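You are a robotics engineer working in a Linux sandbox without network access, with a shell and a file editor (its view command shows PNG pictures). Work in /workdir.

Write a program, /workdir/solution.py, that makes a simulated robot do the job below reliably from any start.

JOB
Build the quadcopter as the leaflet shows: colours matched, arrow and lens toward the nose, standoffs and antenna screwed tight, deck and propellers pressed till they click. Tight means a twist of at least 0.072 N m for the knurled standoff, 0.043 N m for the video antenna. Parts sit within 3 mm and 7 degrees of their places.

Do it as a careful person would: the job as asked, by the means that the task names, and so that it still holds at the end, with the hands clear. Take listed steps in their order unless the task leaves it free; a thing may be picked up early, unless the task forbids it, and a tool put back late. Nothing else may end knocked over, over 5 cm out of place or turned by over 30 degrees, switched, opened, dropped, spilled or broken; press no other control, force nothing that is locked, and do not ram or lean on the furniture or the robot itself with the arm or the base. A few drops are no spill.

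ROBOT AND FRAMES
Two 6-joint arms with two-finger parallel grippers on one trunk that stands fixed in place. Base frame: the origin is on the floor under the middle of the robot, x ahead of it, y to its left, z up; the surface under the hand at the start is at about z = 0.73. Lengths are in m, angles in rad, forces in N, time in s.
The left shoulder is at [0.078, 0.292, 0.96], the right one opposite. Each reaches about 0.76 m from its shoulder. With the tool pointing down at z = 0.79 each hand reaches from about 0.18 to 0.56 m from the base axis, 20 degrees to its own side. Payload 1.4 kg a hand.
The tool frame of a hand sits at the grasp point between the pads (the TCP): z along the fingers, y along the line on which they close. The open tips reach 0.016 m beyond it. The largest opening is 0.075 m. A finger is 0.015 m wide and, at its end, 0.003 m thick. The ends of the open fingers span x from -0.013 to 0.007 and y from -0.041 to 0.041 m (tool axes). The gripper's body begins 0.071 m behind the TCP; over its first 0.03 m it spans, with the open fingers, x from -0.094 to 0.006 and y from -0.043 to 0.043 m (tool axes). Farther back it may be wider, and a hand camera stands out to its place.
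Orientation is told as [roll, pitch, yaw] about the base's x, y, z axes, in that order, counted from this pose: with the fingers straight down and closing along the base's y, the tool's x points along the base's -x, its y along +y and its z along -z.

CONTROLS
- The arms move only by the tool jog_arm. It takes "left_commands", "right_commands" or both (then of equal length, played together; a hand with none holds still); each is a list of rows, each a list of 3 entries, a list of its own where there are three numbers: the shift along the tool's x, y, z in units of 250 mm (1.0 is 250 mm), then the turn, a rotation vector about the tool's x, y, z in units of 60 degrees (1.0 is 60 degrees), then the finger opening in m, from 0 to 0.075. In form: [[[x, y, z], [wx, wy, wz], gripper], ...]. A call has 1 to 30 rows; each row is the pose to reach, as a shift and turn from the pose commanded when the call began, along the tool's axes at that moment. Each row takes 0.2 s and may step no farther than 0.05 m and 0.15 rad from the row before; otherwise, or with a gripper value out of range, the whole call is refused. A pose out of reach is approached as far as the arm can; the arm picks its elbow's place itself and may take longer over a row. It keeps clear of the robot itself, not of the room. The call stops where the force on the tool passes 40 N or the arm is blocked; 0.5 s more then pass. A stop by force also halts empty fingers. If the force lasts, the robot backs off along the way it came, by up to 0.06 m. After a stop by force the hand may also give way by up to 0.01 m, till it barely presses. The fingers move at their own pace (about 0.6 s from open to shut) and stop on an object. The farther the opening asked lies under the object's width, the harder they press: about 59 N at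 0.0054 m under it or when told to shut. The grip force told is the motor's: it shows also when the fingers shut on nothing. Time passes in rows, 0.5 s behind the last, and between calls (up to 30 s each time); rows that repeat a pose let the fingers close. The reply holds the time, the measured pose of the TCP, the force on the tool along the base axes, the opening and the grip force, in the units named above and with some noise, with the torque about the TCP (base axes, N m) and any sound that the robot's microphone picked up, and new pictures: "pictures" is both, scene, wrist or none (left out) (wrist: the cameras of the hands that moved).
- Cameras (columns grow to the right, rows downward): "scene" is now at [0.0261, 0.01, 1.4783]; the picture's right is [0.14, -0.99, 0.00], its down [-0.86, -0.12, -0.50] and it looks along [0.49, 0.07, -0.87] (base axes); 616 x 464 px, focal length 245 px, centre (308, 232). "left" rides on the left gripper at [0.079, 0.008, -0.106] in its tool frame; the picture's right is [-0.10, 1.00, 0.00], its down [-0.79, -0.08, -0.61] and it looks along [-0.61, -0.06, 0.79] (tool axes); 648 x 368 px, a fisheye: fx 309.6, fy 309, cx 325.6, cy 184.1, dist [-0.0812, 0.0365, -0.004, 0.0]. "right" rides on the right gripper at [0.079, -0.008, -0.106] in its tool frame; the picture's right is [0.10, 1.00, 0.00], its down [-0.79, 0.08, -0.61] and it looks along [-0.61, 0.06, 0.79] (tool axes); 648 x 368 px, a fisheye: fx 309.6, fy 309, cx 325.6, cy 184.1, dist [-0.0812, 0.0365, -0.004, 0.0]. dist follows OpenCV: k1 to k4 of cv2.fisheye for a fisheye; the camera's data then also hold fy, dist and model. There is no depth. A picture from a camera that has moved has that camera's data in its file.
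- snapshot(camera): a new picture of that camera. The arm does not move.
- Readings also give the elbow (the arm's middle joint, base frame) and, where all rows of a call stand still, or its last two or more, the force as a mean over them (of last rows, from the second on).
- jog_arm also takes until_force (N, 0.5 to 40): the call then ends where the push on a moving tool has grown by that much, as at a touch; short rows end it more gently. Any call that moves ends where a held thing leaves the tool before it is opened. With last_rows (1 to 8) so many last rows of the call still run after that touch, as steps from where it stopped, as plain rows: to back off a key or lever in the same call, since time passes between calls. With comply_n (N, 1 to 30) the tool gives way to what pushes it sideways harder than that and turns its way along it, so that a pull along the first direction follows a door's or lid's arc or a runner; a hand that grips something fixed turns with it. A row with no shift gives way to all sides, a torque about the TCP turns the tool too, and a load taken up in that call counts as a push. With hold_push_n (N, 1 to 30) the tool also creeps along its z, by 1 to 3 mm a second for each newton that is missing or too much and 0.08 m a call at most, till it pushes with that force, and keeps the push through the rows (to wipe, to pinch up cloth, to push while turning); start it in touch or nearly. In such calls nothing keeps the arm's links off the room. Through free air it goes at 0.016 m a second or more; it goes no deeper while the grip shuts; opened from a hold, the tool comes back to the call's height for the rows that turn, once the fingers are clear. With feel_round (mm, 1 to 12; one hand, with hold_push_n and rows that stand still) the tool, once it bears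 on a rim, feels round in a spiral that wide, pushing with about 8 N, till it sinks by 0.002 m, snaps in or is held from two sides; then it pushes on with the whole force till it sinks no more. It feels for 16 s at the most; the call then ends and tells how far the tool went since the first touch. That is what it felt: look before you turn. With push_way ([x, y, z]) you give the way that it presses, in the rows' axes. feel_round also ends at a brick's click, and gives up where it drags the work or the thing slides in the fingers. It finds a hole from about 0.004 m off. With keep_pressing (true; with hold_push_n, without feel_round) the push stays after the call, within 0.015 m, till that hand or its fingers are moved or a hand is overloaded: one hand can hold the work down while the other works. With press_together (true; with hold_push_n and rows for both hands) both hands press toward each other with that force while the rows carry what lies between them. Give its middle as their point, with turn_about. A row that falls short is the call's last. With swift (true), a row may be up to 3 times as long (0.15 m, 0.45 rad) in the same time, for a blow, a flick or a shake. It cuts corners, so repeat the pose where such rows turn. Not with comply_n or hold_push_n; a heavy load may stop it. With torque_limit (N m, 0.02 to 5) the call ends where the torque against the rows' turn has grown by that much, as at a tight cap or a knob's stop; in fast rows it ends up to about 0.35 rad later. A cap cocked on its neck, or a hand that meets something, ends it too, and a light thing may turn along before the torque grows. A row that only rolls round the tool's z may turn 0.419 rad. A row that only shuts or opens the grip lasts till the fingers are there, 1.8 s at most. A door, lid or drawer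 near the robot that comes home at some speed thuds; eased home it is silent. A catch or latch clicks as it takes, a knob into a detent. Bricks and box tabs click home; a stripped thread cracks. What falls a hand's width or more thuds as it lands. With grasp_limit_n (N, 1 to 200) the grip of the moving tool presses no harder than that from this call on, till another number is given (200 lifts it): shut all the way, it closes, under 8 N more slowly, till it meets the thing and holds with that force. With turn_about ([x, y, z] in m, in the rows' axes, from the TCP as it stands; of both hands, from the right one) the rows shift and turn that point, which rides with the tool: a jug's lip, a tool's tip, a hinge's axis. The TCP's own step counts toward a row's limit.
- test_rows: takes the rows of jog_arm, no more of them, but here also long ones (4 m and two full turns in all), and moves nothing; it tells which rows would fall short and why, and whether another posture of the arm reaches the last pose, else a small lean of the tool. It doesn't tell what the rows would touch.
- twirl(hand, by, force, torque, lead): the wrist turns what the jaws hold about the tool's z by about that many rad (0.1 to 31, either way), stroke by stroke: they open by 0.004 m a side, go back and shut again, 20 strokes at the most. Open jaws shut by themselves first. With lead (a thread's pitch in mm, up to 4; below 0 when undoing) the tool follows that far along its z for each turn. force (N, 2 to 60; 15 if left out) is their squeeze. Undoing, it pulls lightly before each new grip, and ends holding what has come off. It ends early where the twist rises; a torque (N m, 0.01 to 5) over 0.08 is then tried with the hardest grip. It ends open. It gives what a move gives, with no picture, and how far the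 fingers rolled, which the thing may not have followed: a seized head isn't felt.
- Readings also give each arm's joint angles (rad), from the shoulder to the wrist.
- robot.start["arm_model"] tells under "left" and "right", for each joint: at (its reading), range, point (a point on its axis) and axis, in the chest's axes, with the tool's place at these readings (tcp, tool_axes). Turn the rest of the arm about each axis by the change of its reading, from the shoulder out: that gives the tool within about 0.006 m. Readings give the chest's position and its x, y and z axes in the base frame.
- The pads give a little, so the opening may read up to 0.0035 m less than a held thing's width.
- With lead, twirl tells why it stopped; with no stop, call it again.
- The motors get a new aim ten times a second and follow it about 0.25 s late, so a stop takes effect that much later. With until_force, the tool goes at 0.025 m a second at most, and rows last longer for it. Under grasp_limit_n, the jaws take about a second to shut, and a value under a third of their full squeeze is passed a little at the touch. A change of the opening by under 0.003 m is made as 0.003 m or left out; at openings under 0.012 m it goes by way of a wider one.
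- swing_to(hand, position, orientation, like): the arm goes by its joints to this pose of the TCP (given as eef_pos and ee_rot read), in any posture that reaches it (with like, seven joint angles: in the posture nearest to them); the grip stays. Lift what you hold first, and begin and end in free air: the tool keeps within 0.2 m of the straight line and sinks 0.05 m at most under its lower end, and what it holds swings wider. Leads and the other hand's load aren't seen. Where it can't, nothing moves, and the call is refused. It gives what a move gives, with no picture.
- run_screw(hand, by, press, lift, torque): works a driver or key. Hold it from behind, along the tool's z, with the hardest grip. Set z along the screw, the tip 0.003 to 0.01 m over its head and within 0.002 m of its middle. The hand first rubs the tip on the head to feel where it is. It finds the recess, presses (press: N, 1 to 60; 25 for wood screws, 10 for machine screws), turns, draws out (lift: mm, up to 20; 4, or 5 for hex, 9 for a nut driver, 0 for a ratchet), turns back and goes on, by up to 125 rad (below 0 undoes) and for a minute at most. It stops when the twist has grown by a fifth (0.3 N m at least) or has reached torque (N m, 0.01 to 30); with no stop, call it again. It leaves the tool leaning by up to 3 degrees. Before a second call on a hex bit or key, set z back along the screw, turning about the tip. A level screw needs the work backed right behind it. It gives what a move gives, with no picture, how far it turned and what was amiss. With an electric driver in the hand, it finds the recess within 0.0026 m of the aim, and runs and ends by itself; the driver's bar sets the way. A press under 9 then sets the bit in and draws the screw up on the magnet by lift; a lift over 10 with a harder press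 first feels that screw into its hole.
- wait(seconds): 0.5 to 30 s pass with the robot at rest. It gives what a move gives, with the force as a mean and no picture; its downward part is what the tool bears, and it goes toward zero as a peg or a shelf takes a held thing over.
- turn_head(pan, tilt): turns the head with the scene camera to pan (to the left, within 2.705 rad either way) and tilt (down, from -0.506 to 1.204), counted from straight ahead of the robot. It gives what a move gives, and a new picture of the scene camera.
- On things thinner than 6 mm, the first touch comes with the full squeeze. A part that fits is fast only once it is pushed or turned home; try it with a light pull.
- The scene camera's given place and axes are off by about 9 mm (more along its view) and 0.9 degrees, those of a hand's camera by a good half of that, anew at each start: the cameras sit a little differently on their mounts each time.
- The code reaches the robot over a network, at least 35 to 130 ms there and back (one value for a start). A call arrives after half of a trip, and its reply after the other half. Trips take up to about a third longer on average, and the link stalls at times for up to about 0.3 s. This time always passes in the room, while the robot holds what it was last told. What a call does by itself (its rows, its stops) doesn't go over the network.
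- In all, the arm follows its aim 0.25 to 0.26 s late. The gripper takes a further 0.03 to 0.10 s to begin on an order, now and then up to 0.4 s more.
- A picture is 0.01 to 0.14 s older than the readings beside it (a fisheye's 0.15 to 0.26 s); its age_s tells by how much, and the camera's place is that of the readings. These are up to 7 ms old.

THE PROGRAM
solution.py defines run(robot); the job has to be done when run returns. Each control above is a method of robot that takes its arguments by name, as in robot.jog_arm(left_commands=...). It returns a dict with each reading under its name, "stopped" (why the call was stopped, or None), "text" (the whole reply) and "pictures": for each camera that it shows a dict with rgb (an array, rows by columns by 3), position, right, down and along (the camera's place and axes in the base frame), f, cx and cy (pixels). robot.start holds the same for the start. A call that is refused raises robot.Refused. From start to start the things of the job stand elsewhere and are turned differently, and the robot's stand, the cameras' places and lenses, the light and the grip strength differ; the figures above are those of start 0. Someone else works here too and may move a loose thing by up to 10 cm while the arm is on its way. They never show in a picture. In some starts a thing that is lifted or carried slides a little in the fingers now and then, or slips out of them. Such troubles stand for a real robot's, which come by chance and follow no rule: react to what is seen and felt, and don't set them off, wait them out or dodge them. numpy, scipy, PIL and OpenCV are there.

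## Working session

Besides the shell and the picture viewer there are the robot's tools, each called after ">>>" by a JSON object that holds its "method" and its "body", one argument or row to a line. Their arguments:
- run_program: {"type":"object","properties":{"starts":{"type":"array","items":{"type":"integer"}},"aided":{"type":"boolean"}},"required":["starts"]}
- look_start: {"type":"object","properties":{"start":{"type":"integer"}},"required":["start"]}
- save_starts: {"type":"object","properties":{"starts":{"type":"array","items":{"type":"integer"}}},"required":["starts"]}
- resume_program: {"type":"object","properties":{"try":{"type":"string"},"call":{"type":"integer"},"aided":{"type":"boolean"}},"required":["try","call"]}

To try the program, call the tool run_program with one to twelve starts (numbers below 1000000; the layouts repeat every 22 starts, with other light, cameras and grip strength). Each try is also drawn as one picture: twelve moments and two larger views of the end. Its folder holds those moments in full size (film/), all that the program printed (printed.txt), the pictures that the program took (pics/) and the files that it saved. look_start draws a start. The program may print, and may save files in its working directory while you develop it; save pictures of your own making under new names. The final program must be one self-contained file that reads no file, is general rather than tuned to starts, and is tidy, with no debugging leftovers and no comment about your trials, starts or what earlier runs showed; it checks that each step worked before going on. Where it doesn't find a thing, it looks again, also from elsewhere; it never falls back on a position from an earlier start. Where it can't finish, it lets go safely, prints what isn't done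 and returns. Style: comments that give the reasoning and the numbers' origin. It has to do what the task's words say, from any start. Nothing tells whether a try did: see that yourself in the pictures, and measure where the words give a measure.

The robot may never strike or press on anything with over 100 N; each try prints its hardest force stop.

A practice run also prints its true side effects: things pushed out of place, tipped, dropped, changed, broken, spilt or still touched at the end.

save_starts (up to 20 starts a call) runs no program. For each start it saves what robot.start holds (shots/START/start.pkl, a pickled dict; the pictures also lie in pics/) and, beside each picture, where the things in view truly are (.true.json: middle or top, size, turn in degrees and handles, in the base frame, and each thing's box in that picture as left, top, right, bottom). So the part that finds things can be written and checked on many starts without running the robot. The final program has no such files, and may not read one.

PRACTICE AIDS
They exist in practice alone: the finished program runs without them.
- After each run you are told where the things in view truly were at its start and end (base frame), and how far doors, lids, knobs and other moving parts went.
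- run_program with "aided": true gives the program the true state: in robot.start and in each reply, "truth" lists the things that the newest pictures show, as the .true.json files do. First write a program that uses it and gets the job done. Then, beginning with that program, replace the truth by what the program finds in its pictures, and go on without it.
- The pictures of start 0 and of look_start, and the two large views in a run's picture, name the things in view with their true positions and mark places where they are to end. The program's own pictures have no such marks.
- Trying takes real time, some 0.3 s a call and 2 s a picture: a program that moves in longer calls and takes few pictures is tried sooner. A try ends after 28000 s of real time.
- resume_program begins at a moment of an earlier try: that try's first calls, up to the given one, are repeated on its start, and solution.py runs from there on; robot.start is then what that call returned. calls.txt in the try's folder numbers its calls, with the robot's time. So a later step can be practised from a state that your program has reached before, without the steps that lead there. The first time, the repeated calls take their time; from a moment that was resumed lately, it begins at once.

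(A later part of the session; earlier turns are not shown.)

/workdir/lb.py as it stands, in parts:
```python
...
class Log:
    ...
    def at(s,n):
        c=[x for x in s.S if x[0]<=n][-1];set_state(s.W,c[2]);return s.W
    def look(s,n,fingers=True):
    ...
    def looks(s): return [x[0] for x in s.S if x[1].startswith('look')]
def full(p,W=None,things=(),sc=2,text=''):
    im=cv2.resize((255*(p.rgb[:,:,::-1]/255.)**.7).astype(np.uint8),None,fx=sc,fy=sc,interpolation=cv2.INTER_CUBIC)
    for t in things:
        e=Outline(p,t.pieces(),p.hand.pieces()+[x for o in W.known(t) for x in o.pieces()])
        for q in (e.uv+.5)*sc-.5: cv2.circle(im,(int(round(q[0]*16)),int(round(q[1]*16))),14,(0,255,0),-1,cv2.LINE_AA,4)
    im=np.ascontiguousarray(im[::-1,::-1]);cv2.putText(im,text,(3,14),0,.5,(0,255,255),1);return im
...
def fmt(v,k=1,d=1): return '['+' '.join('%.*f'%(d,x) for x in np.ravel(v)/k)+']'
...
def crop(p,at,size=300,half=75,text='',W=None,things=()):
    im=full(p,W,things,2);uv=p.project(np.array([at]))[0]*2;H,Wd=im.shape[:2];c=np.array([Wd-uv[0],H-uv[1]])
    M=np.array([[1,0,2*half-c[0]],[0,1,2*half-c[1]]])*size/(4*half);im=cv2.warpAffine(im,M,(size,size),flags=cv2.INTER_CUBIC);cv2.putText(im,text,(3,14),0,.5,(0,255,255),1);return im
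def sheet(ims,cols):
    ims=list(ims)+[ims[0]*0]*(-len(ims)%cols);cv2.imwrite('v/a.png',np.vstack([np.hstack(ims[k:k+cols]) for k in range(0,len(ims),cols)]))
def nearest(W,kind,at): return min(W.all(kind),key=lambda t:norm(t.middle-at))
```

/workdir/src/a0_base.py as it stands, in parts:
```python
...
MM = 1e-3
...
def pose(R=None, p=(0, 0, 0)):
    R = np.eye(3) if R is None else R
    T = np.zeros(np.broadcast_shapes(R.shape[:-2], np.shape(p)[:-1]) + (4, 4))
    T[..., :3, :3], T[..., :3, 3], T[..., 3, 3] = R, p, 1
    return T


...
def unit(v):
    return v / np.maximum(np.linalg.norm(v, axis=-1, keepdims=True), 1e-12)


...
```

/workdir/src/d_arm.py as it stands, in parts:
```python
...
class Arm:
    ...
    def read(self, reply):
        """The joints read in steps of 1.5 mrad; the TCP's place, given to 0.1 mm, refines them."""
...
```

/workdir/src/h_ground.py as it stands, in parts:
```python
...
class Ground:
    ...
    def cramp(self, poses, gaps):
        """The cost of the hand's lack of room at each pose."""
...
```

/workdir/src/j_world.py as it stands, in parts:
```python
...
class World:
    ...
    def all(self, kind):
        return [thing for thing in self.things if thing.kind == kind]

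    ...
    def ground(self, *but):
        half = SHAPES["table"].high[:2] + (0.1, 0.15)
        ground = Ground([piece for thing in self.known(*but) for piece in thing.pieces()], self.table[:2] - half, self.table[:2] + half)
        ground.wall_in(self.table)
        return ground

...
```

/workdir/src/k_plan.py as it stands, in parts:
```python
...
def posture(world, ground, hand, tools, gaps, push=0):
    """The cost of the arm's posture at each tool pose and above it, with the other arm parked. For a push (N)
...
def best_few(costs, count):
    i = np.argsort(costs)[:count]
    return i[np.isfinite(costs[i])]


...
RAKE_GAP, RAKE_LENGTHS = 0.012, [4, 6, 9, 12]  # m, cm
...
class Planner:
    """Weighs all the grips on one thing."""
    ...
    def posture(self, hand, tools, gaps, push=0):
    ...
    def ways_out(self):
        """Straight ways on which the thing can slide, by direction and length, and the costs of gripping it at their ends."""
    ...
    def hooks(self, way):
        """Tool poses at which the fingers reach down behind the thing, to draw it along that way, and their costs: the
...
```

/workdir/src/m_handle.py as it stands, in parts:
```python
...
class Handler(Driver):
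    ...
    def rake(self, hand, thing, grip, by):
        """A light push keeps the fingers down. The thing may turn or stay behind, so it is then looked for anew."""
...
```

```bash
cd /workdir; ./lq 021_136 400 520 150 | grep -v " fit \|descended 1"; echo; ./lq 021_116 985 1110 150 | grep -v "descended 1" | head -120
```

```text
401 STEP standoff cpu 61
401 plan standoff [454 -426 736] right lean 38 cost 36.9 to None [377 -105 736] pad [0.0 -7.2 18.0] w 36
410 TROUBLE the fingers missed the standoff
410 STEP standoff cpu 63
411 look_at [455 -427 736]
421 missing []
421 plan antenna [620 -323 773] right lean 23 cost 6.0 to None [360 -30 730] pad [0.0 0.0 62.1] w 15
427 gripped, gap 14.6 of 15.0
444 SLIDE standoff [661 -425 739] by [-85 85 0] right lean 56 roll -56
447 leant 2 F [0.6 0.5 2.8] moved [2.3 0.8 -2.0]
448 pushed 2 F [2.1 0.6 0.0] M [0.05 -0.05 0.02] miss [1.1 1.1 -6.6][1.3 -0.1 0.1] gap 11.5 turned 0.0
450 look_at [576 -340 739]
460 missing []
460 slid [-9 1 -4]
460 plan standoff [651 -423 735] left lean 88 cost inf to 0 [412 155 754] pad [0.0 0.0 6.3] w 12
460 TROUBLE no grip fits the standoff
460 STEP standoff cpu 80
460 look_at [651 -423 735]
469 missing []
469 plan standoff [650 -423 737] left lean 84 cost inf to 0 [412 155 754] pad [0.0 0.0 6.3] w 12
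469 TROUBLE no grip fits the standoff
469 STEP standoff cpu 83
469 look_at [650 -423 737]
478 missing []
478 plan standoff [458 -427 736] right lean 38 cost 39.7 to None [317 -23 736] pad [0.0 -6.1 18.0] w 36
486 descended 3 [-0.4 0.8 3.5] F [-4.7 0.0 8.0]
486 TROUBLE a finger met something at the standoff
486 STEP standoff cpu 86
490 SLIDE standoff [458 -428 736] by [-111 46 0] right lean 57 roll -57
493 leant 2 F [-0.8 0.4 3.6] moved [0.4 1.0 -0.6]
494 pushed 2 F [1.0 0.7 0.0] M [-0.07 0.05 0.04] miss [-0.4 1.4 -3.1][0.6 -0.2 -0.3] gap 11.5 turned 0.0
496 look_at [347 -382 736]
505 missing []
505 slid [-67 38 -0]
505 plan standoff [391 -391 736] right lean 7 cost 20.6 to None [373 -193 736] pad [2.3 -2.3 16.7] w 12
512 gripped, gap 10.6 of 12.0

988 fit frame q0.50 n911 [-0.2 -0.1 0.0][-0.0 -0.0 -0.0]
988 fit frame q0.50 n911 [-0.2 -0.1 0.0][-0.0 -0.0 -0.0]
988 frame at [367.2 -51.3 730.3] -2.2
991 leant 6 F [0.4 -0.3 7.7] moved [-1.6 0.9 -1.1]
992 STOP stopped in row 2 (right hand): the torque grew by the amount asked; the commanded pose is now the measured one
992 pushed 6 F [1.0 1.0 2.5] M [0.14 -0.10 -0.01] miss [0.1 0.7 0.0][0.0 0.1 33.4] gap 14.6 turned 19.6
995 STEP deck cpu 135
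995 plan deck [419 219 736] left lean 7 cost 1.8 to 0 [367 -51 784] pad [0.0 0.0 12.0] w 38
999 fit deck q0.75 n487 [0.5 -0.0 0.2][0.0 0.1 0.0]
1003 descended 2 [0.1 1.0 -0.7] F [-0.1 -0.1 0.7]
1004 gripped, gap 36.0 of 37.6
1008 fit deck q0.55 n504 [-0.1 -0.0 0.2][-0.1 0.6 0.2]
1008 fit frame q0.62 n487 [-0.9 -0.3 -0.2][-0.1 0.2 0.1]
1008 off seat [0.2 4.2 26.9][0.9 -0.2 -0.0]
1010 at [0.5 2.3 4.5] F [0.9 -0.8 5.3]
1011 at [0.9 2.8 4.2] F [0.1 -1.7 6.6]
1011 lowered False
1014 at [0.2 0.4 0.5] F [-0.6 -0.3 2.3]
1015 at [1.1 1.2 0.3] F [0.4 -0.7 5.0]
1015 lowered True
1016 leant 11 F [-0.7 0.7 10.5] moved [-1.0 0.4 -2.3]
1017 SOUND snap
1017 leant 19 F [-1.5 0.5 18.1] moved [-0.8 0.4 -2.8]
1021 STEP battery cpu 137
1021 plan battery [684 -297 743] right lean 45 cost 4.8 to 1 [367 -52 787] pad [-2.8 0.0 23.7] w 60
1026 fit battery q0.88 n215 [-0.2 -2.0 0.1][0.2 0.1 -0.0]
1031 descended 3 [0.9 0.5 -6.2] F [0.5 1.0 -0.3]
1032 gripped, gap 59.5 of 60.0
1035 fit battery q0.63 n221 SHIFT [-0.6 -0.6 -2.3][0.2 -0.6 0.4]
1035 fit deck q0.29 n432 [0.0 0.0 0.0][0.0 0.0 0.0]
1035 fit deck q0.28 n430 [0.0 0.0 0.0][0.0 0.0 0.0]
1035 TROUBLE the deck isn't where it was
1035 STEP battery cpu 142
1037 fit battery q0.62 n200 SHIFT [1.6 0.6 2.1][-0.7 4.7 -0.3]
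1044 fit battery q0.70 n220 [-0.1 2.4 1.2][-0.2 0.0 -0.3]
1044 plan battery [360 244 744] left lean 8 cost 1.6 to 1 [367 -52 787] pad [0.0 0.0 14.7] w 60
1048 fit battery q0.90 n215 [-3.1 0.4 0.2][-0.0 -0.2 0.1]
1051 gripped, gap 59.5 of 60.0
1055 fit battery q0.77 n268 [-0.7 -0.2 0.3][0.5 0.3 0.0]
1055 fit deck q0.73 n281 [-0.3 1.1 0.1][0.1 -0.2 -0.1]
1055 off seat [1.0 0.1 27.2][0.3 0.9 -0.1]
1058 at [0.2 -0.2 7.5] F [0.9 -0.4 1.0]
1059 at [0.8 0.2 2.7] F [0.7 0.9 1.1]
1060 at [0.4 -0.3 2.6] F [0.6 -0.4 3.5]
1060 lowered True
1065 fit deck q0.75 n239 [-1.1 0.3 -0.1][-0.0 -0.3 -0.1]
1065 frame at [367.2 -51.6 730.4] -2.2
1065 fit battery q0.63 n215 [0.8 1.3 0.8][-0.4 -0.0 -0.5]
1065 sits True [-0.6 0.9 1.7][0.2 0.2 0.4]
1065 fit battery q0.63 n214 [-0.3 0.6 -0.3][0.1 0.2 -0.3]
1065 STEP red propeller cpu 146
1065 plan red propeller [614 -49 739] right lean 30 cost 7.1 to 2 [460 35 770] pad [0.0 0.0 12.3] w 13
1070 fit red propeller q0.87 n171 [-0.7 2.3 0.0][0.2 0.2 0.3]
1073 gripped, gap 12.7 of 13.1
1076 fit red propeller q0.61 n139 [1.0 0.0 -0.1][1.6 0.5 2.0]
1076 fit red arm q0.74 n207 [-0.3 0.5 0.0][-0.1 0.1 -0.1]
1076 off seat [-0.8 -0.5 30.5][-0.8 0.3 -3.2]
1078 at [-0.5 -0.1 6.9] F [-3.8 -1.8 2.7]
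1079 at [-0.2 0.4 6.9] F [-3.1 -2.0 4.0]
1079 lowered False
1082 at [1.7 1.7 7.2] F [-0.2 0.1 1.6]
1084 fit red propeller q0.55 n139 [0.1 -0.1 -0.1][0.2 0.1 -0.2]
1084 fit red arm q0.75 n186 SHIFT [-2.4 -1.8 1.0][0.1 0.1 0.3]
1084 off seat [-2.5 1.8 16.2][-0.5 0.3 0.5]
1086 at [1.6 -0.2 6.9] F [-0.1 0.3 1.4]
1087 at [1.6 0.3 6.7] F [-2.2 -1.3 3.6]
1087 lowered False
1090 at [1.5 0.9 6.8] F [0.2 -0.2 1.4]
1091 at [3.3 1.4 6.7] F [-1.5 -2.5 4.2]
1091 lowered False
1095 at [-0.3 -1.1 6.8] F [0.2 -0.4 2.1]
1096 at [1.2 -0.7 6.7] F [-0.8 -0.2 2.5]
1096 lowered False
1098 fit red propeller q0.56 n133 [0.1 -0.0 -0.1][0.0 0.1 -0.3]
1098 fit red arm q0.69 n203 SHIFT [1.7 -0.3 -1.1][-0.1 0.1 -0.2]
1098 off seat [2.1 -1.2 13.0][-0.5 0.2 -0.3]
1100 at [0.3 -0.8 6.8] F [-2.2 -0.8 2.1]
1101 at [3.7 0.1 6.9] F [0.1 -0.7 1.6]
1101 lowered False
1104 at [0.2 0.3 6.8] F [1.3 -0.6 2.5]
1105 at [2.7 0.6 7.2] F [-1.5 -1.6 2.3]
1105 lowered False
1108 at [-1.7 0.1 6.8] F [-0.6 -0.7 1.7]
1109 at [-1.1 -0.2 6.5] F [-2.6 -2.0 7.1]
1109 lowered False
```

```bash
cd /workdir && ./lq 021_116 1110 1160 150 | head -70; ./lq 021_116 1024 1035; ./lq 021_136 520 720 150 | grep "plan\|SLIDE\|slid\|TROUB"; cat > e1.py <<'EOF'
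exec(open('lb.py').read())
L=Log('021_116')
ims=[]
W,h,p=L.look(1034);ims.append(full(p,W,[W.all('deck')[0]],1,'1034'))
W,h,p=L.look(1054);ims.append(full(p,W,[W.all('deck')[0]],1,'1054'))
for n in (1083,1097):
    W,h,p=L.look(n);ims.append(full(p,W,[h.held],1,str(n)))
sheet(ims,2)
EOF
./py e1.py
```

```text
1111 fit red propeller q0.55 n129 [0.0 0.0 0.0][0.0 0.0 0.0]
1111 fit red propeller q0.55 n129 [0.6 -0.0 -0.5][0.1 0.8 0.0]
1111 fit red propeller q0.29 n146 [0.0 0.0 0.0][0.0 0.0 0.0]
1111 fit red propeller q0.38 n100 [0.0 0.0 0.0][0.0 0.0 0.0]
1111 fit red propeller q0.28 n141 [0.0 0.0 0.0][0.0 0.0 0.0]
1111 fit red propeller q0.25 n107 [0.0 0.0 0.0][0.0 0.0 0.0]
1111 fit red propeller q0.25 n148 [0.0 0.0 0.0][0.0 0.0 0.0]
1111 fit red propeller q0.26 n145 [0.0 0.0 0.0][0.0 0.0 0.0]
1111 fit red propeller q0.23 n123 [0.0 0.0 0.0][0.0 0.0 0.0]
1111 fit red propeller q0.25 n153 [0.0 0.0 0.0][0.0 0.0 0.0]
1111 fit red propeller q0.24 n122 [0.0 0.0 0.0][0.0 0.0 0.0]
1111 fit red propeller q0.30 n196 [0.0 0.0 0.0][0.0 0.0 0.0]
1111 fit red propeller q0.26 n133 [0.0 0.0 0.0][0.0 0.0 0.0]
1111 fit red propeller q0.15 n211 [0.0 0.0 0.0][0.0 0.0 0.0]
1111 fit red propeller q0.20 n184 [0.0 0.0 0.0][0.0 0.0 0.0]
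1111 fit red propeller q0.14 n236 [0.0 0.0 0.0][0.0 0.0 0.0]
1111 fit red arm q0.70 n198 SHIFT [0.0 1.8 -0.2][0.1 0.1 0.1]
1111 off seat [-2.1 -3.4 13.7][-0.6 0.4 0.1]
1113 at [-0.4 0.1 6.9] F [-1.2 -1.2 2.6]
1114 at [1.2 -0.2 6.8] F [-2.7 -1.5 2.5]
1114 lowered False
1118 at [-1.3 -0.1 4.4] F [0.0 -0.6 0.6]
1119 at [-0.0 -1.6 1.5] F [-1.4 0.2 2.3]
1119 lowered True
1120 leant 11 F [-2.8 -0.7 10.7] moved [-3.4 -0.5 -4.4]
1121 leant 19 F [0.3 -0.2 19.2] moved [-2.5 -2.6 -3.5]
1122 SOUND snap
1127 fit red arm q0.79 n120 [0.0 -1.1 -0.3][0.3 0.1 0.1]
1127 frame at [367.4 -51.5 730.4] -2.1
1127 fit red propeller q0.74 n155 [-0.3 1.2 -0.6][-0.1 0.2 -1.1]
1127 sits True [-0.5 -0.2 0.7][-0.8 -0.0 1.3]
1127 fit red propeller q0.73 n157 [0.5 0.1 0.2][0.1 0.0 -0.1]
1127 plan red propeller [461 35 780] left lean 7 cost 2.8 to 0 [461 35 771] pad [-0.0 -0.0 9.3] w 13
1131 fit red propeller q0.73 n155 [1.3 0.8 0.4][-0.6 0.3 -0.3]
1133 descended 1 [2.1 -0.5 0.4] F [-0.7 0.7 0.2]
1134 gripped, gap 12.7 of 13.1
1135 leant 11 F [-1.1 -0.2 11.4] moved [-0.1 2.3 -3.1]
1136 leant 19 F [0.0 -0.2 17.7] moved [-1.0 0.6 -2.2]
1137 leant 27 F [0.3 0.2 25.1] moved [-2.4 1.0 -3.0]
1141 STEP red propeller cpu 150
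1141 plan red propeller [469 306 739] left lean 7 cost 3.5 to 1 [274 -138 770] pad [0.0 0.0 9.3] w 13
1143 fit red propeller q0.92 n167 [-0.4 1.6 0.0][-0.1 0.1 0.0]
1147 descended 2 [-0.1 -0.5 0.6] F [-3.4 0.0 0.5]
1148 gripped, gap 13.3 of 13.1
1152 fit red propeller q0.60 n175 [-0.4 -0.1 -0.9][-0.6 1.3 0.2]
1152 fit red arm q0.56 n55 [-0.6 -0.9 -0.2][0.2 -0.0 -0.5]
1152 off seat [0.5 -0.2 34.4][-0.4 1.2 -0.8]
1154 at [-0.3 0.7 7.4] F [1.5 0.2 4.3]
1157 at [0.6 -1.1 7.6] F [-0.9 1.9 2.7]
1159 fit red propeller q0.62 n191 [0.2 0.1 -0.3][-0.9 0.1 -0.1]
1159 fit red arm q0.52 n75 [0.7 0.5 0.2][0.1 -0.0 -0.2]
1159 fit red arm q0.53 n68 [0.6 -0.0 0.2][0.0 -0.0 0.0]
1159 off seat [0.2 0.5 14.8][0.4 0.4 -0.4]
1026 fit battery q0.88 n215 [-0.2 -2.0 0.1][0.2 0.1 -0.0]
1031 descended 3 [0.9 0.5 -6.2] F [0.5 1.0 -0.3]
1032 gripped, gap 59.5 of 60.0
1035 fit battery q0.63 n221 SHIFT [-0.6 -0.6 -2.3][0.2 -0.6 0.4]
1035 fit deck q0.29 n432 [0.0 0.0 0.0][0.0 0.0 0.0]
1035 fit deck q0.28 n430 [0.0 0.0 0.0][0.0 0.0 0.0]
1035 TROUBLE the deck isn't where it was
1035 STEP battery cpu 142
523 plan standoff [359 -182 736] right lean 37 cost 13.2 to None [360 -100 730] pad [3.3 -3.3 16.7] w 12
541 plan standoff [358 -101 748] left lean 0 cost 2.8 to 9 [412 155 754] pad [-1.4 -0.4 30.3] w 12
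620 SLIDE standoff [650 -428 736] by [-111 46 0] right lean 46 roll -31
636 slid [-104 37 0]
636 plan standoff [547 -391 736] right lean 45 cost 29.8 to None [343 3 736] pad [3.3 -3.9 18.0] w 36
653 plan standoff [330 -11 736] left lean 37 cost 14.1 to None [360 -100 730] pad [3.3 -3.3 14.1] w 12
674 plan standoff [360 -101 748] left lean 0 cost 2.8 to 5 [458 141 754] pad [-1.4 -0.4 30.3] w 12
```

View /workdir/v/a.png

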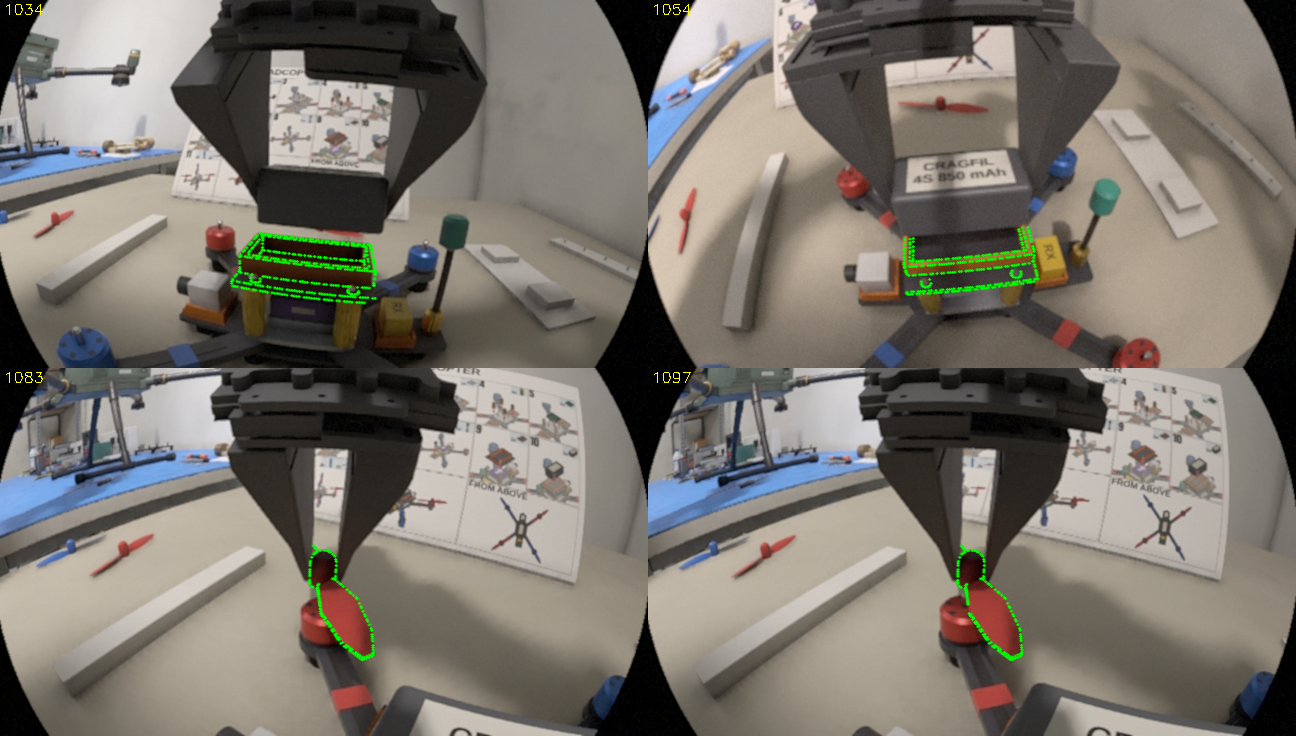

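```bash
cd /workdir && cat > e1.py <<'EOF'
exec(open('lb.py').read())
L=Log('021_136')
ims=[]
for n in (440,460,469,615):
    W=L.at(n)
    t=nearest(W,'standoff',np.array([.655,-.425,.736]));t.found=True
    print(n,fmt(W.table,MM),fmt(t.middle,MM),fmt(t.pose[:3,2],1,2),'%.2f'%t.quality)
    P=Planner(W,t);self=P
    print(P.rake().cost)
    ways,onward=P.ways_out();print(np.round(onward.min(axis=1)))
    for k in best_few(onward.min(axis=1), 4):
        tools, awkward = self.hooks(unit(ways[k, 0]))
        hand=W.hands[1]
        cost = awkward + self.posture(hand, tools, np.full(len(tools), RAKE_GAP))
        i = best_few(cost, 1000)
        cost = cost[i] + self.ground.cramp(tools[i], RAKE_GAP)
        print('  ',k,len(tools),len(i),np.isfinite(cost).sum(),cost.min(initial=99))
for n in [k for k in L.looks() if 438<k<470 or 612<k<622]:
    W,h,p=L.look(n);t=nearest(W,'standoff',np.array([.655,-.425,.736]))
    ims.append(crop(p,t.middle,300,60,str(n),W,[t]))
sheet(ims,4)
EOF
./py e1.py
```

```text
440 [639.0 75.0 730.0] [662.3 -426.6 735.9] [-0.34 -0.94 0.00] 0.81
inf
[inf 45. inf inf inf inf inf inf inf inf inf inf inf inf inf inf]
   1 5302 325 0 99.0
460 [639.0 75.0 730.0] [652.1 -423.5 735.9] [-0.33 -0.94 0.00] 0.81
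13.42607774255558
[inf 44. 14. 13. 12. 13. 12. 10. inf inf inf inf inf inf inf inf]
   7 5057 316 51 3.405193207016584
   6 5169 319 36 5.112959020091109
   4 5729 359 4 18.427064959573936
   3 5662 335 1 25.1402482353501
469 [639.0 75.0 730.0] [651.1 -423.7 735.9] [-0.35 -0.94 0.00] 0.81
19.20132240142631
[inf 44. 39. 30. 27. 32. 13. 17. inf inf inf inf inf inf inf inf]
   6 5180 321 37 4.9770913323467125
   7 5093 316 51 3.420688984146711
   4 5727 374 4 18.094348294568263
   3 5653 337 1 25.29462094425111
615 [639.0 75.0 730.0] [651.1 -423.6 735.9] [-0.35 -0.94 0.01] 0.81
13.801030769110659
[inf 44. 39. 15. 11. 12. 12. 10. inf inf inf inf inf inf inf inf]
   7 5067 316 51 3.466278267255422
   4 5635 371 4 18.327322820180843
   6 5138 322 35 4.949195125387605
   5 5347 337 23 10.94054561425618
```

View /workdir/v/a.png

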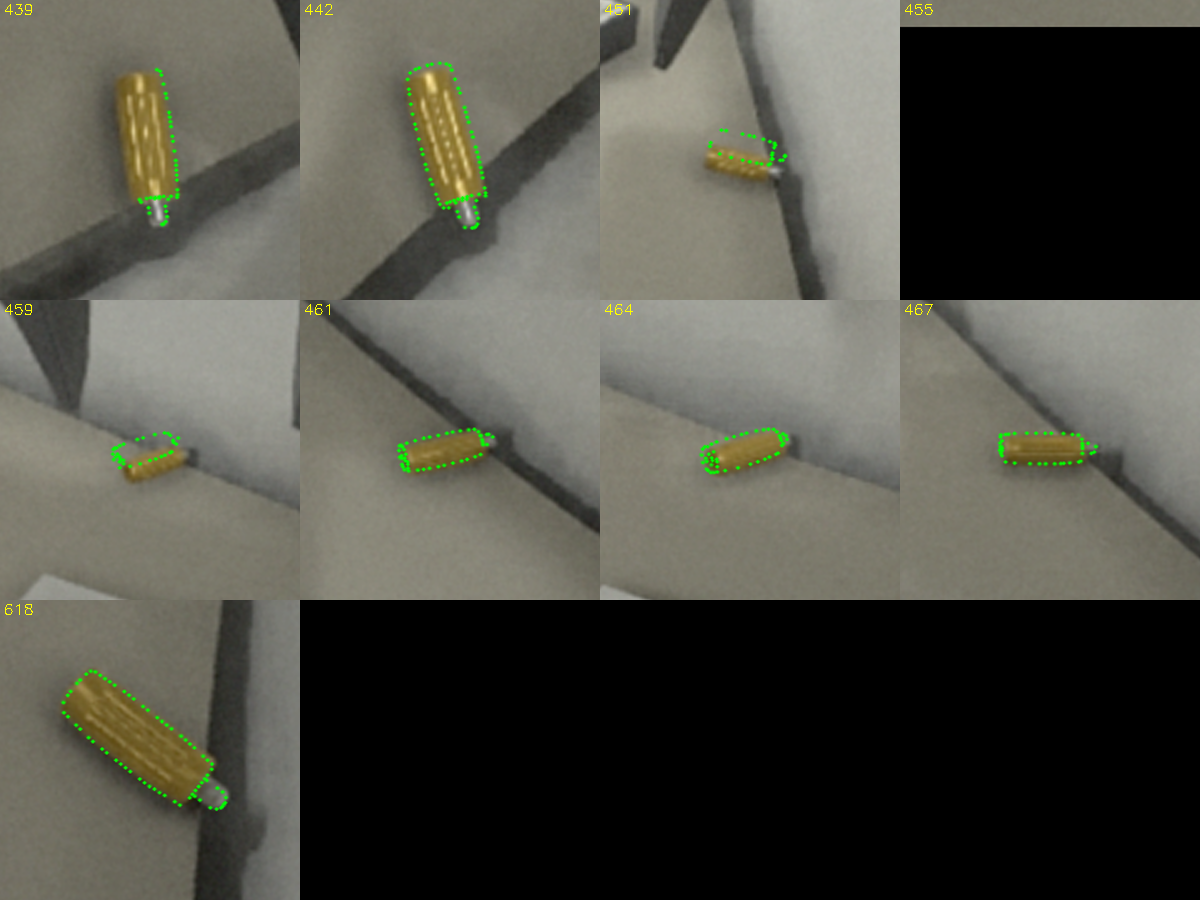

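```bash
cd /workdir && cat src/g_find.py; cat > e1.py <<'EOF'
exec(open('lb.py').read())
L=Log('021_136')
for n in (401,410,421,440,460,469,478):
    W=L.at(n)
    print(n,[(fmt(t.middle,MM,0),t.found,'%.2f'%t.quality) for t in W.all('standoff') if not t.built])
EOF
./py e1.py; ./lq 021_136 401 412
```

```text
# ---------------------------------------------------------------------------
# Finding things: the pictures are laid over each other on a chart of the table,
# each shape's view from above is tried all over it, and the best places are
# checked by fitting the shape's edges.
# ---------------------------------------------------------------------------

CELL = 0.003
LEVELS = np.array([0, 8, 16, 24, 36, 60]) * MM


def heights(shape, T, x, y):
    """The height and paint of a shape's top at these places; -1 and 0 beside it."""
    eye = apply(T, shape.middle) + 8 * UP
    rays = unit(np.stack([x - eye[0], y - eye[1], np.full(x.shape, -8.0)], axis=-1)).reshape(-1, 3)
    depth, paint, _ = cast([(shape, T)], eye, rays)
    return np.where(depth < 9, eye[2] + depth * rays[:, 2], -1).reshape(x.shape), paint.reshape(x.shape)


def resting(shape, R):
    """The pose so turned with its middle over the origin and its lowest point at z = 0."""
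    middle = R @ shape.middle
    return pose(R, (-middle[0], -middle[1], -(shape.corners @ R[2]).min()))


def pattern(shape, T):
    """For each paint seen from above, and for the table around: points on it, their levels, and its weight."""
    fine = max(0.0015, shape.radius / 50)
    x, y = np.meshgrid(*[np.arange(-shape.radius - 0.012, shape.radius + 0.012, fine)] * 2, indexing="ij")
    z, paint = heights(shape, T, x, y)
    beside = cv2.distanceTransform((z < 0).astype(np.uint8), cv2.DIST_L2, 3) * fine
    groups = []
    for k in np.unique(paint):
        mask = (paint == k) & (z < 0.09) if k else (beside > 0.004) & (beside < 0.006 + fine)
        inner = cv2.erode(mask.astype(np.uint8), np.ones((2, 2), np.uint8)) > 0
        if not k or inner.sum() * fine ** 2 > 20e-6:
            i = np.flatnonzero(inner if k else mask)
            weight = len(i) ** 0.25
            i = i[np.argsort(np.arange(len(i)) * 0.618034 % 1)[:36]]
            groups.append((k, np.c_[x.flat[i], y.flat[i]], np.abs(z.flat[i][:, None] - LEVELS).argmin(axis=1), weight))
    return groups


class Chart:
    def __init__(self, pictures, low=(0.08, -0.72), high=(1.04, 0.72)):
        self.x, self.y = np.meshgrid(*[np.arange(a, b, CELL, dtype=np.float32) for a, b in zip(low, high)], indexing="ij")
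        self.views, self.sights, self.layers = [], {}, {}
        self.inside = np.ones(self.x.shape)
        for picture in pictures:
            picture.recall()
            self.views.append((picture, picture.back.astype(np.float32), picture.free()))

    def blend(self, value_at, level=0, unseen=0.0):
        """A value for each cell at that level, from the values at its pixels in the pictures. Near views count most."""
        if level not in self.sights:
            points = np.dstack([self.x, self.y, np.full_like(self.x, TABLE + LEVELS[level])])
            self.sights[level] = []
            for picture, back, free in self.views:
                P = cv2.transform(points, back[:3])
                uv = picture.lens.project(P).astype(np.float32)
                weight = picture.lens.shows(uv) * sample(free, uv, cv2.INTER_NEAREST) * (0.16 / (P * P).sum(axis=2)) ** 3
                self.sights[level].append((picture, uv, weight))
        total = sum(weight * value_at(picture, uv) for picture, uv, weight in self.sights[level])
        return (total + 0.025 * unseen) / (sum(weight for _, _, weight in self.sights[level]) + 0.025)

    def layer(self, paint, level):
        """How surely each cell has that paint at that level."""
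        if (paint, level) not in self.layers:
            self.layers[paint, level] = self.blend(lambda picture, uv: picture.likeness(paint, uv), level, 0.2)
        return self.layers[paint, level]

    def taken(self, things, paint=None):
        """The cells that these things cover, or only their parts that look like that paint. The leaflet shows all paints."""
        mask = np.zeros(self.x.shape, np.uint8)
        for thing in things:
            for hull, own in zip(thing.shape.hulls, thing.shape.paint):
                if paint is None or ALIKE[paint, own] or thing.kind == "leaflet":
                    cells = (apply(thing.pose, hull)[:, 1::-1] - (self.y[0, 0], self.x[0, 0])) / CELL
                    cv2.fillConvexPoly(mask, cv2.convexHull(np.rint(cells).astype(np.int32)), 1)
        return (cv2.dilate(mask, np.ones((3, 3), np.uint8)) > 0) | (self.inside < -0.012)

    def bound(self, table):
        """How far each cell is from the table's rim, or from where no hand reaches."""
        half = SHAPES["table"].high
        self.inside = np.minimum.reduce([self.x - table[0] + half[0], 0.83 - self.x, half[1] - np.abs(self.y - table[1])])

    def places(self, kind, shape, R, known, count):
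        """The best few (score, pose) for that kind, lying so turned, that the known things don't account for."""
        rest, rivals = resting(shape, R), [thing for thing in known if thing.kind not in FLAT or kind in FLAT]
        groups, taken = pattern(shape, rest), self.taken(known)
        main = max(groups[1:], key=lambda group: group[3])[0]
        pad = int(shape.radius / CELL) + 6
        stacks, possible = [], np.pad(np.ones(taken.shape, bool), pad)
        for paint, points, levels, _ in groups:
            used, levels[:] = np.unique(levels, return_inverse=True)
            if paint:
                stack = np.where(self.taken(rivals, paint), 0.2, [self.layer(paint, level) for level in used])
            else:
                stack = [np.where(self.taken(rivals, main), 0.6, np.minimum(np.where(taken, 0.6, self.layer(0, 0)), 1.1 - self.layer(main, 0)))]
            stacks.append(np.pad(np.array(stack, np.float32), ((0, 0), (pad, pad), (pad, pad))))
            reach = 2 * int(np.linalg.norm(points, axis=1).min() / CELL) + 5
            possible &= cv2.dilate(stacks[-1].max(axis=0), np.ones((reach, reach), np.uint8)) > 0.4
        cells = np.flatnonzero(possible)
        period = 2 * np.pi / (SYMMETRY.get(kind, 1) if R[2, 2] > 0.9 else 1)
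        yaws = np.arange(0, period, min(0.005 / shape.radius, 0.2))
        scores = np.zeros((len(yaws), len(cells)), np.float32)
        for (_, points, levels, weight), stack in zip(groups, stacks):
            for score, yaw in zip(scores, yaws):
                offsets = np.rint(points @ rot_z(yaw)[:2, :2].T / CELL).astype(int) @ (stack.shape[2], 1) + levels * stack[0].size
                score += weight * np.log(sum(stack.take(cells + offset) for offset in offsets) / len(offsets) + 0.05)
        scores = np.exp(scores / sum(group[3] for group in groups)) - 0.05
        at = np.c_[np.unravel_index(cells, possible.shape)] * CELL + (self.x[0, 0], self.y[0, 0]) - pad * CELL
        best, found = scores.max(axis=0) - 4 * np.maximum(0.025 - np.pad(self.inside, pad, "edge").flat[cells], 0), []
        while len(found) < count and len(cells) and best.max() > 0.3:
            i = best.argmax()
            found.append((best[i], pose(rot_z(yaws[scores[:, i].argmax()]), (*at[i], TABLE)) @ rest))
            apart = np.linalg.norm(at - at[i], axis=1)
            best = np.where(apart < 0.008 + shape.radius / 4, 0, best - 0.04 * (apart < 0.1))
        return found

    def table(self):
        """The middle of the table's top. Its sides are where its colour is inside but not outside; toward the
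        robot the floor may be as bright as the table, but it is bluer."""
        across = self.layer(0, 0)[(self.x[:, 0] > 0.32) & (self.x[:, 0] < 0.7)].mean(axis=0)
        side = np.r_[np.full(6, -1.0), np.ones(6), np.zeros(int(SHAPES["table"].high[1] / CELL) - 6)]
        y = self.y[0, np.convolve(across - 0.5, np.r_[side, side[::-1]], "same").argmax()]
        hue = np.median(self.blend(lambda picture, uv: sample(picture.hue[..., 1], uv))[:, np.abs(self.y[0] - y) < 0.38], axis=1)
        near = self.x[(hue < -0.022) & (self.x[:, 0] < 0.34), 0].max(initial=0.14)
        return np.array([near + SHAPES["table"].high[0], y, TABLE])


def find_leaflet(pictures):
    """The pose at which the leaflet's figures are darkest against its blank spots."""
    spots = np.array([(0, y, z) for y, z in FIGURES + BLANKS]) @ LEAFLET_LEAN.T * MM
    best, reach = np.array([0.66, 0.0, 0.0]), np.array([0.2, 0.28, 0.5])
    for counts in ((41, 57, 17), (9, 9, 9)):
        tries = best + reach * np.stack(np.meshgrid(*[np.linspace(-1, 1, n) for n in counts]), axis=-1).reshape(-1, 3)
        c, s = np.cos(tries[:, 2:]), np.sin(tries[:, 2:])
        points = np.dstack([tries[:, :1] + c * spots[:, 0] - s * spots[:, 1], tries[:, 1:2] + s * spots[:, 0] + c * spots[:, 1],
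                            TABLE + 0 * c + spots[:, 2]]).astype(np.float32).reshape(counts[0], -1, 3)
        total, weight = 0, 0.3
        for picture in pictures:
            picture.recall()
            if picture.camera[0, 2] > 0.4 and picture.eye[0] > 0.2:
                uv = picture.lens.project(cv2.transform(points, picture.back[:3]))
                seen = picture.lens.shows(uv) * sample(picture.free(), uv, cv2.INTER_NEAREST)
                darkness = cv2.GaussianBlur(picture.level, (0, 0), 12) - cv2.GaussianBlur(picture.level, (0, 0), 3)
                total, weight = total + seen * np.clip(sample(darkness, uv), -0.08, 0.15), weight + seen
        darkness = (total / weight).reshape(len(tries), -1)
        score = darkness[:, :len(FIGURES)].mean(axis=1) - darkness[:, len(FIGURES):].mean(axis=1)
        best, reach = tries[score.argmax()], 3 * reach / counts
    return pose(rot_z(best[2]), (*best[:2], TABLE))
401 [('[659 -427 736]', True, '0.81'), ('[454 -426 736]', True, '0.71')]
410 [('[659 -427 736]', True, '0.81'), ('[455 -427 736]', False, '0.71')]
421 [('[662 -427 736]', True, '0.81'), ('[656 -419 741]', True, '0.78')]
440 [('[662 -427 736]', True, '0.81'), ('[656 -419 741]', True, '0.78')]
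460 [('[652 -424 736]', True, '0.81'), ('[651 -423 735]', False, '0.78')]
469 [('[651 -424 736]', True, '0.81'), ('[650 -423 737]', False, '0.78')]
478 [('[651 -424 736]', True, '0.81'), ('[458 -427 736]', True, '0.81')]
401 STEP standoff cpu 61
401 plan standoff [454 -426 736] right lean 38 cost 36.9 to None [377 -105 736] pad [0.0 -7.2 18.0] w 36
406 fit standoff q0.50 n58 [1.3 -2.0 1.4][0.3 0.0 -0.2]
406 fit standoff q0.50 n58 [0.0 0.0 0.0][0.0 0.0 0.0]
408 descended 1 [-0.0 0.9 -0.5] F [-1.3 0.5 1.6]
410 TROUBLE the fingers missed the standoff
410 STEP standoff cpu 63
411 look_at [455 -427 736]
```

```bash
cd /workdir && cat > e1.py <<'EOF'
exec(open('lb.py').read())
L=Log('021_136')
ims=[]
for n in [k for k in L.looks() if 401<k<421 or 478<k<490]:
    W,h,p=L.look(n);t=nearest(W,'standoff',np.array([.455,-.425,.736]));print(n,t.stud,fmt(t.pose[:3,2],1,2))
    ims.append(crop(p,t.middle,300,60,str(n),W,[t]))
sheet(ims,4)
for n in range(406,411): r=L.C[n][2];print(n,r['right_finger_gap'],r['right_ft_force'],r['right_eef_pos'])
EOF
./py e1.py; grep -n "GOOD\b.*=\|FAIR.*=" src/f_see.py | head -3
```

```text
404 0.4870308568044078 [1.00 0.02 0.00]
413 0.924443310179299 [1.00 0.02 0.00]
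416 0.924443310179299 [1.00 0.02 0.00]
419 0.924443310179299 [1.00 0.02 0.00]
480 0.3281676934561262 [1.00 -0.02 -0.00]
488 0.711293549075791 [1.00 0.01 -0.00]
10:SURE, GOOD, FAIR = 0.68, 0.5, 0.42Traceback (most recent call last):
  File "/workdir/e1.py", line 8, in <module>
    for n in range(406,411): r=L.C[n][2];print(n,r['right_finger_gap'],r['right_ft_force'],r['right_eef_pos'])
                                                 ~^^^^^^^^^^^^^^^^^^^^
KeyError: 'right_finger_gap'
```

View /workdir/v/a.png

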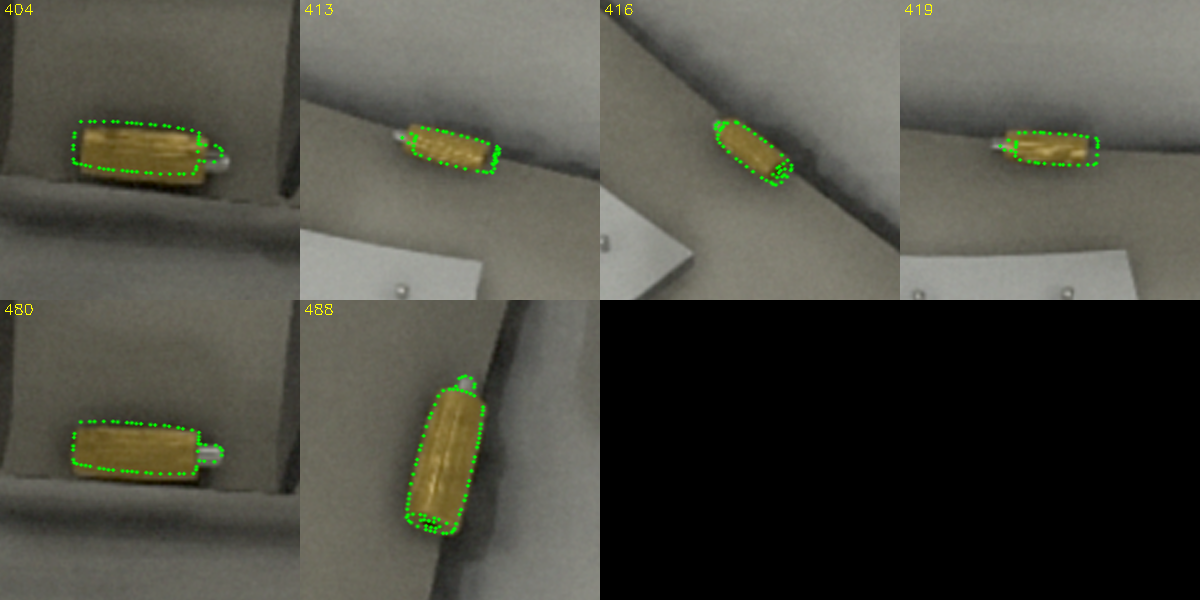

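```bash
cd /workdir && cat runs/01[6-9]*/log.txt runs/02*/log.txt | grep SOUND | cut -d' ' -f3- | sort | uniq -c; for r in runs/02*; do echo $r $(grep -c "SOUND snap" $r/log.txt); done; ./lq 021_122 858 880 | grep -v " fit"; ./lq 021_122 1112 1140; ./lq 021_116 136 152| grep -v " fit"; ./lq 021_136 1005 1045| grep -v " fit"
```

```text
      1   SOUND pop
     78   SOUND snap
      2   SOUND thud
runs/020_start111 5
runs/020_start114 5
runs/020_start118 5
runs/020_start123 5
runs/020_start126 5
runs/021_start116 5
runs/021_start117 5
runs/021_start119 5
runs/021_start122 5
runs/021_start136 5
860 frame at [413.7 -109.5 730.4] -90.3
860 sits True [0.2 0.1 -0.2][0.5 -0.1 0.6]
860 STEP antenna cpu 111
860 plan antenna [633 -496 770] right lean 30 cost 9.9 to None [360 -270 730] pad [-3.0 1.3 62.1] w 15
862 plan antenna [631 -488 771] right lean 30 cost 9.8 to None [380 60 730] pad [0.0 0.0 62.1] w 15
869 descended 3 [-0.3 2.1 3.2] F [1.7 -0.7 0.5]
869 TROUBLE a finger met something at the antenna
869 STEP antenna cpu 114
870 plan antenna [631 -487 772] right lean 38 cost 10.8 to None [380 60 730] pad [-1.3 3.0 62.1] w 15
877 descended 2 [-0.5 0.1 -2.3] F [1.0 0.2 0.4]
878 gripped, gap 14.6 of 15.0
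1114 fit blue propeller q0.70 n219 [0.4 0.9 1.0][-0.4 -0.0 -0.2]
1117 descended 2 [-2.4 2.3 -2.6] F [-0.4 -0.2 -1.9]
1118 gripped, gap 12.6 of 13.1
1123 fit blue propeller q0.26 n202 [0.0 0.0 0.0][0.0 0.0 0.0]
1123 fit blue propeller q0.25 n209 [0.0 0.0 0.0][0.0 0.0 0.0]
1123 fit blue propeller q0.28 n187 [0.0 0.0 0.0][0.0 0.0 0.0]
1123 fit blue propeller q0.29 n230 [0.0 0.0 0.0][0.0 0.0 0.0]
1123 fit blue propeller q0.31 n157 [0.0 0.0 0.0][0.0 0.0 0.0]
1123 fit blue propeller q0.22 n244 [0.0 0.0 0.0][0.0 0.0 0.0]
1123 fit blue propeller q0.33 n143 [0.0 0.0 0.0][0.0 0.0 0.0]
1123 fit blue propeller q0.22 n231 [0.0 0.0 0.0][0.0 0.0 0.0]
1123 fit blue propeller q0.22 n254 [0.0 0.0 0.0][0.0 0.0 0.0]
1123 fit blue propeller q0.28 n183 [0.0 0.0 0.0][0.0 0.0 0.0]
1123 fit blue propeller q0.23 n275 [0.0 0.0 0.0][0.0 0.0 0.0]
1123 fit blue propeller q0.65 n98 [-3.1 -0.4 1.3][-0.8 -4.2 -1.6]
1123 fit blue propeller q0.23 n260 [0.0 0.0 0.0][0.0 0.0 0.0]
1123 fit blue propeller q0.56 n91 [-1.2 -0.0 -0.0][2.0 4.4 0.9]
1123 fit blue propeller q0.24 n275 [0.0 0.0 0.0][0.0 0.0 0.0]
1123 fit blue propeller q0.36 n88 [0.0 0.0 0.0][0.0 0.0 0.0]
1123 fit blue arm q0.24 n87 [0.0 0.0 0.0][0.0 0.0 0.0]
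1123 fit blue arm q0.23 n90 [0.0 0.0 0.0][0.0 0.0 0.0]
1123 TROUBLE the blue arm isn't where it was
1123 STEP blue propeller cpu 135
1127 fit blue propeller q0.53 n142 [0.0 0.0 0.0][0.0 0.0 0.0]
1127 fit blue propeller q0.52 n142 [-2.1 -0.6 2.4][1.5 0.1 -0.0]
1127 fit blue propeller q0.19 n161 [0.0 0.0 0.0][0.0 0.0 0.0]
1127 fit blue propeller q0.19 n141 [0.0 0.0 0.0][0.0 0.0 0.0]
1127 fit blue propeller q0.15 n172 [0.0 0.0 0.0][0.0 0.0 0.0]
1127 fit blue propeller q0.19 n185 [0.0 0.0 0.0][0.0 0.0 0.0]
1127 fit blue propeller q0.15 n167 [0.0 0.0 0.0][0.0 0.0 0.0]
1127 fit blue propeller q0.16 n148 [0.0 0.0 0.0][0.0 0.0 0.0]
1127 fit blue propeller q0.36 n172 [0.0 0.0 0.0][0.0 0.0 0.0]
1127 fit blue propeller q0.38 n110 [0.0 0.0 0.0][0.0 0.0 0.0]
1127 fit blue propeller q0.23 n197 [0.0 0.0 0.0][0.0 0.0 0.0]
1127 fit blue propeller q0.19 n118 [0.0 0.0 0.0][0.0 0.0 0.0]
1127 fit blue propeller q0.18 n234 [0.0 0.0 0.0][0.0 0.0 0.0]
1127 fit blue propeller q0.21 n119 [0.0 0.0 0.0][0.0 0.0 0.0]
1127 fit blue propeller q0.18 n255 [0.0 0.0 0.0][0.0 0.0 0.0]
1127 fit blue propeller q0.19 n169 [0.0 0.0 0.0][0.0 0.0 0.0]
1130 descended 1 [-1.5 -1.0 1.9] F [-1.7 1.5 2.7]
1135 fit blue propeller q0.84 n140 [1.1 1.7 -0.5][-0.9 -0.1 -0.9]
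1135 plan blue propeller [378 51 739] right lean 7 cost 3.2 to 1 [324 -201 771] pad [0.0 0.0 9.3] w 13
1139 fit blue propeller q0.90 n184 [-1.4 0.6 -0.3][0.0 0.3 -0.1]
136 frame at [368.0 -50.6 730.2] -2.0
136 sits True [-0.2 0.2 2.1][-0.8 -0.1 0.1]
136 STEP red arm cpu 39
136 plan red arm [631 351 748] left lean 15 cost 6.2 to 0 [368 -51 730] pad [65.9 0.0 22.1] w 16
144 descended 2 [2.3 -0.8 12.3] F [-3.0 0.6 0.2]
144 TROUBLE a finger met something at the red arm
144 STEP red arm cpu 40
145 plan red arm [633 351 748] left lean 37 cost 11.5 to None [330 197 714] pad [62.8 0.0 20.6] w 16
1013 missing []
1013 slid [-66 -26 0]
1013 plan battery [695 -372 744] right lean 38 cost 4.1 to 0 [441 171 787] pad [0.0 19.5 23.7] w 30
1018 descended 1 [6.5 1.1 8.6] F [-3.1 0.0 0.3]
1018 TROUBLE a finger met something at the battery
1018 STEP battery cpu 157
1019 plan battery [696 -372 744] right lean 52 cost 7.4 to 0 [441 171 787] pad [-0.0 -26.0 23.7] w 30
1025 descended 2 [0.9 -0.3 -0.3] F [-1.7 0.1 0.9]
1026 gripped, gap 29.3 of 30.0
1029 off seat [-3.0 -4.2 23.2][-1.0 0.7 0.0]
1032 at [1.0 -1.7 2.4] F [1.6 1.5 -1.0]
1033 at [0.6 -0.2 -1.4] F [-1.7 -1.0 1.3]
1033 lowered True
1038 frame at [441.2 171.3 730.3] -19.0
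1038 sits True [0.8 0.7 -0.4][-0.2 -0.0 0.2]
1038 STEP red propeller cpu 159
1038 plan red propeller [330 319 739] left lean 8 cost 3.7 to 2 [327 115 770] pad [0.0 0.0 9.3] w 13
1044 descended 1 [-1.2 1.5 -0.2] F [0.3 -0.4 0.0]
1045 gripped, gap 13.0 of 13.1
```

```bash
cd /workdir && grep -n -B3 -A3 "SOUND pop" runs/0*/log.txt | cut -c1-200; cat > e1.py <<'EOF'
exec(open('lb.py').read())
L=Log('021_122')
ims=[]
for n in [k for k in L.looks() if 1110<k<1136]:
    W,h,p=L.look(n);t=h.held or nearest(W,'blue propeller',h.pose[:3,3])
    ims.append(full(p,W,[t]+([t.place[0]] if h.held else []),1,str(n)))
sheet(ims,2)
EOF
./py e1.py
```

```text
runs/021_start136/log.txt-925-1091 2147    leant 11 F [-3.3 0.2 12.0] moved [-1.3 0.6 -3.1]
runs/021_start136/log.txt-926-1092 2149   SOUND snap
runs/021_start136/log.txt-927-1092 2149    leant 19 F [0.7 -0.1 19.1] moved [-0.4 -0.6 -2.5]
runs/021_start136/log.txt:928:1093 2150   SOUND pop
runs/021_start136/log.txt-929-1096 2154 STEP blue propeller cpu 162
runs/021_start136/log.txt-930-1096 2154  plan blue propeller [520 533 739] left lean 7 cost 3.5 to 2 [386 284 770] pad [0.0 0.0 9.3] w 13
runs/021_start136/log.txt-931-1097 2161   look left gap 29.2 F [2.9 0.7 -0.2]
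```

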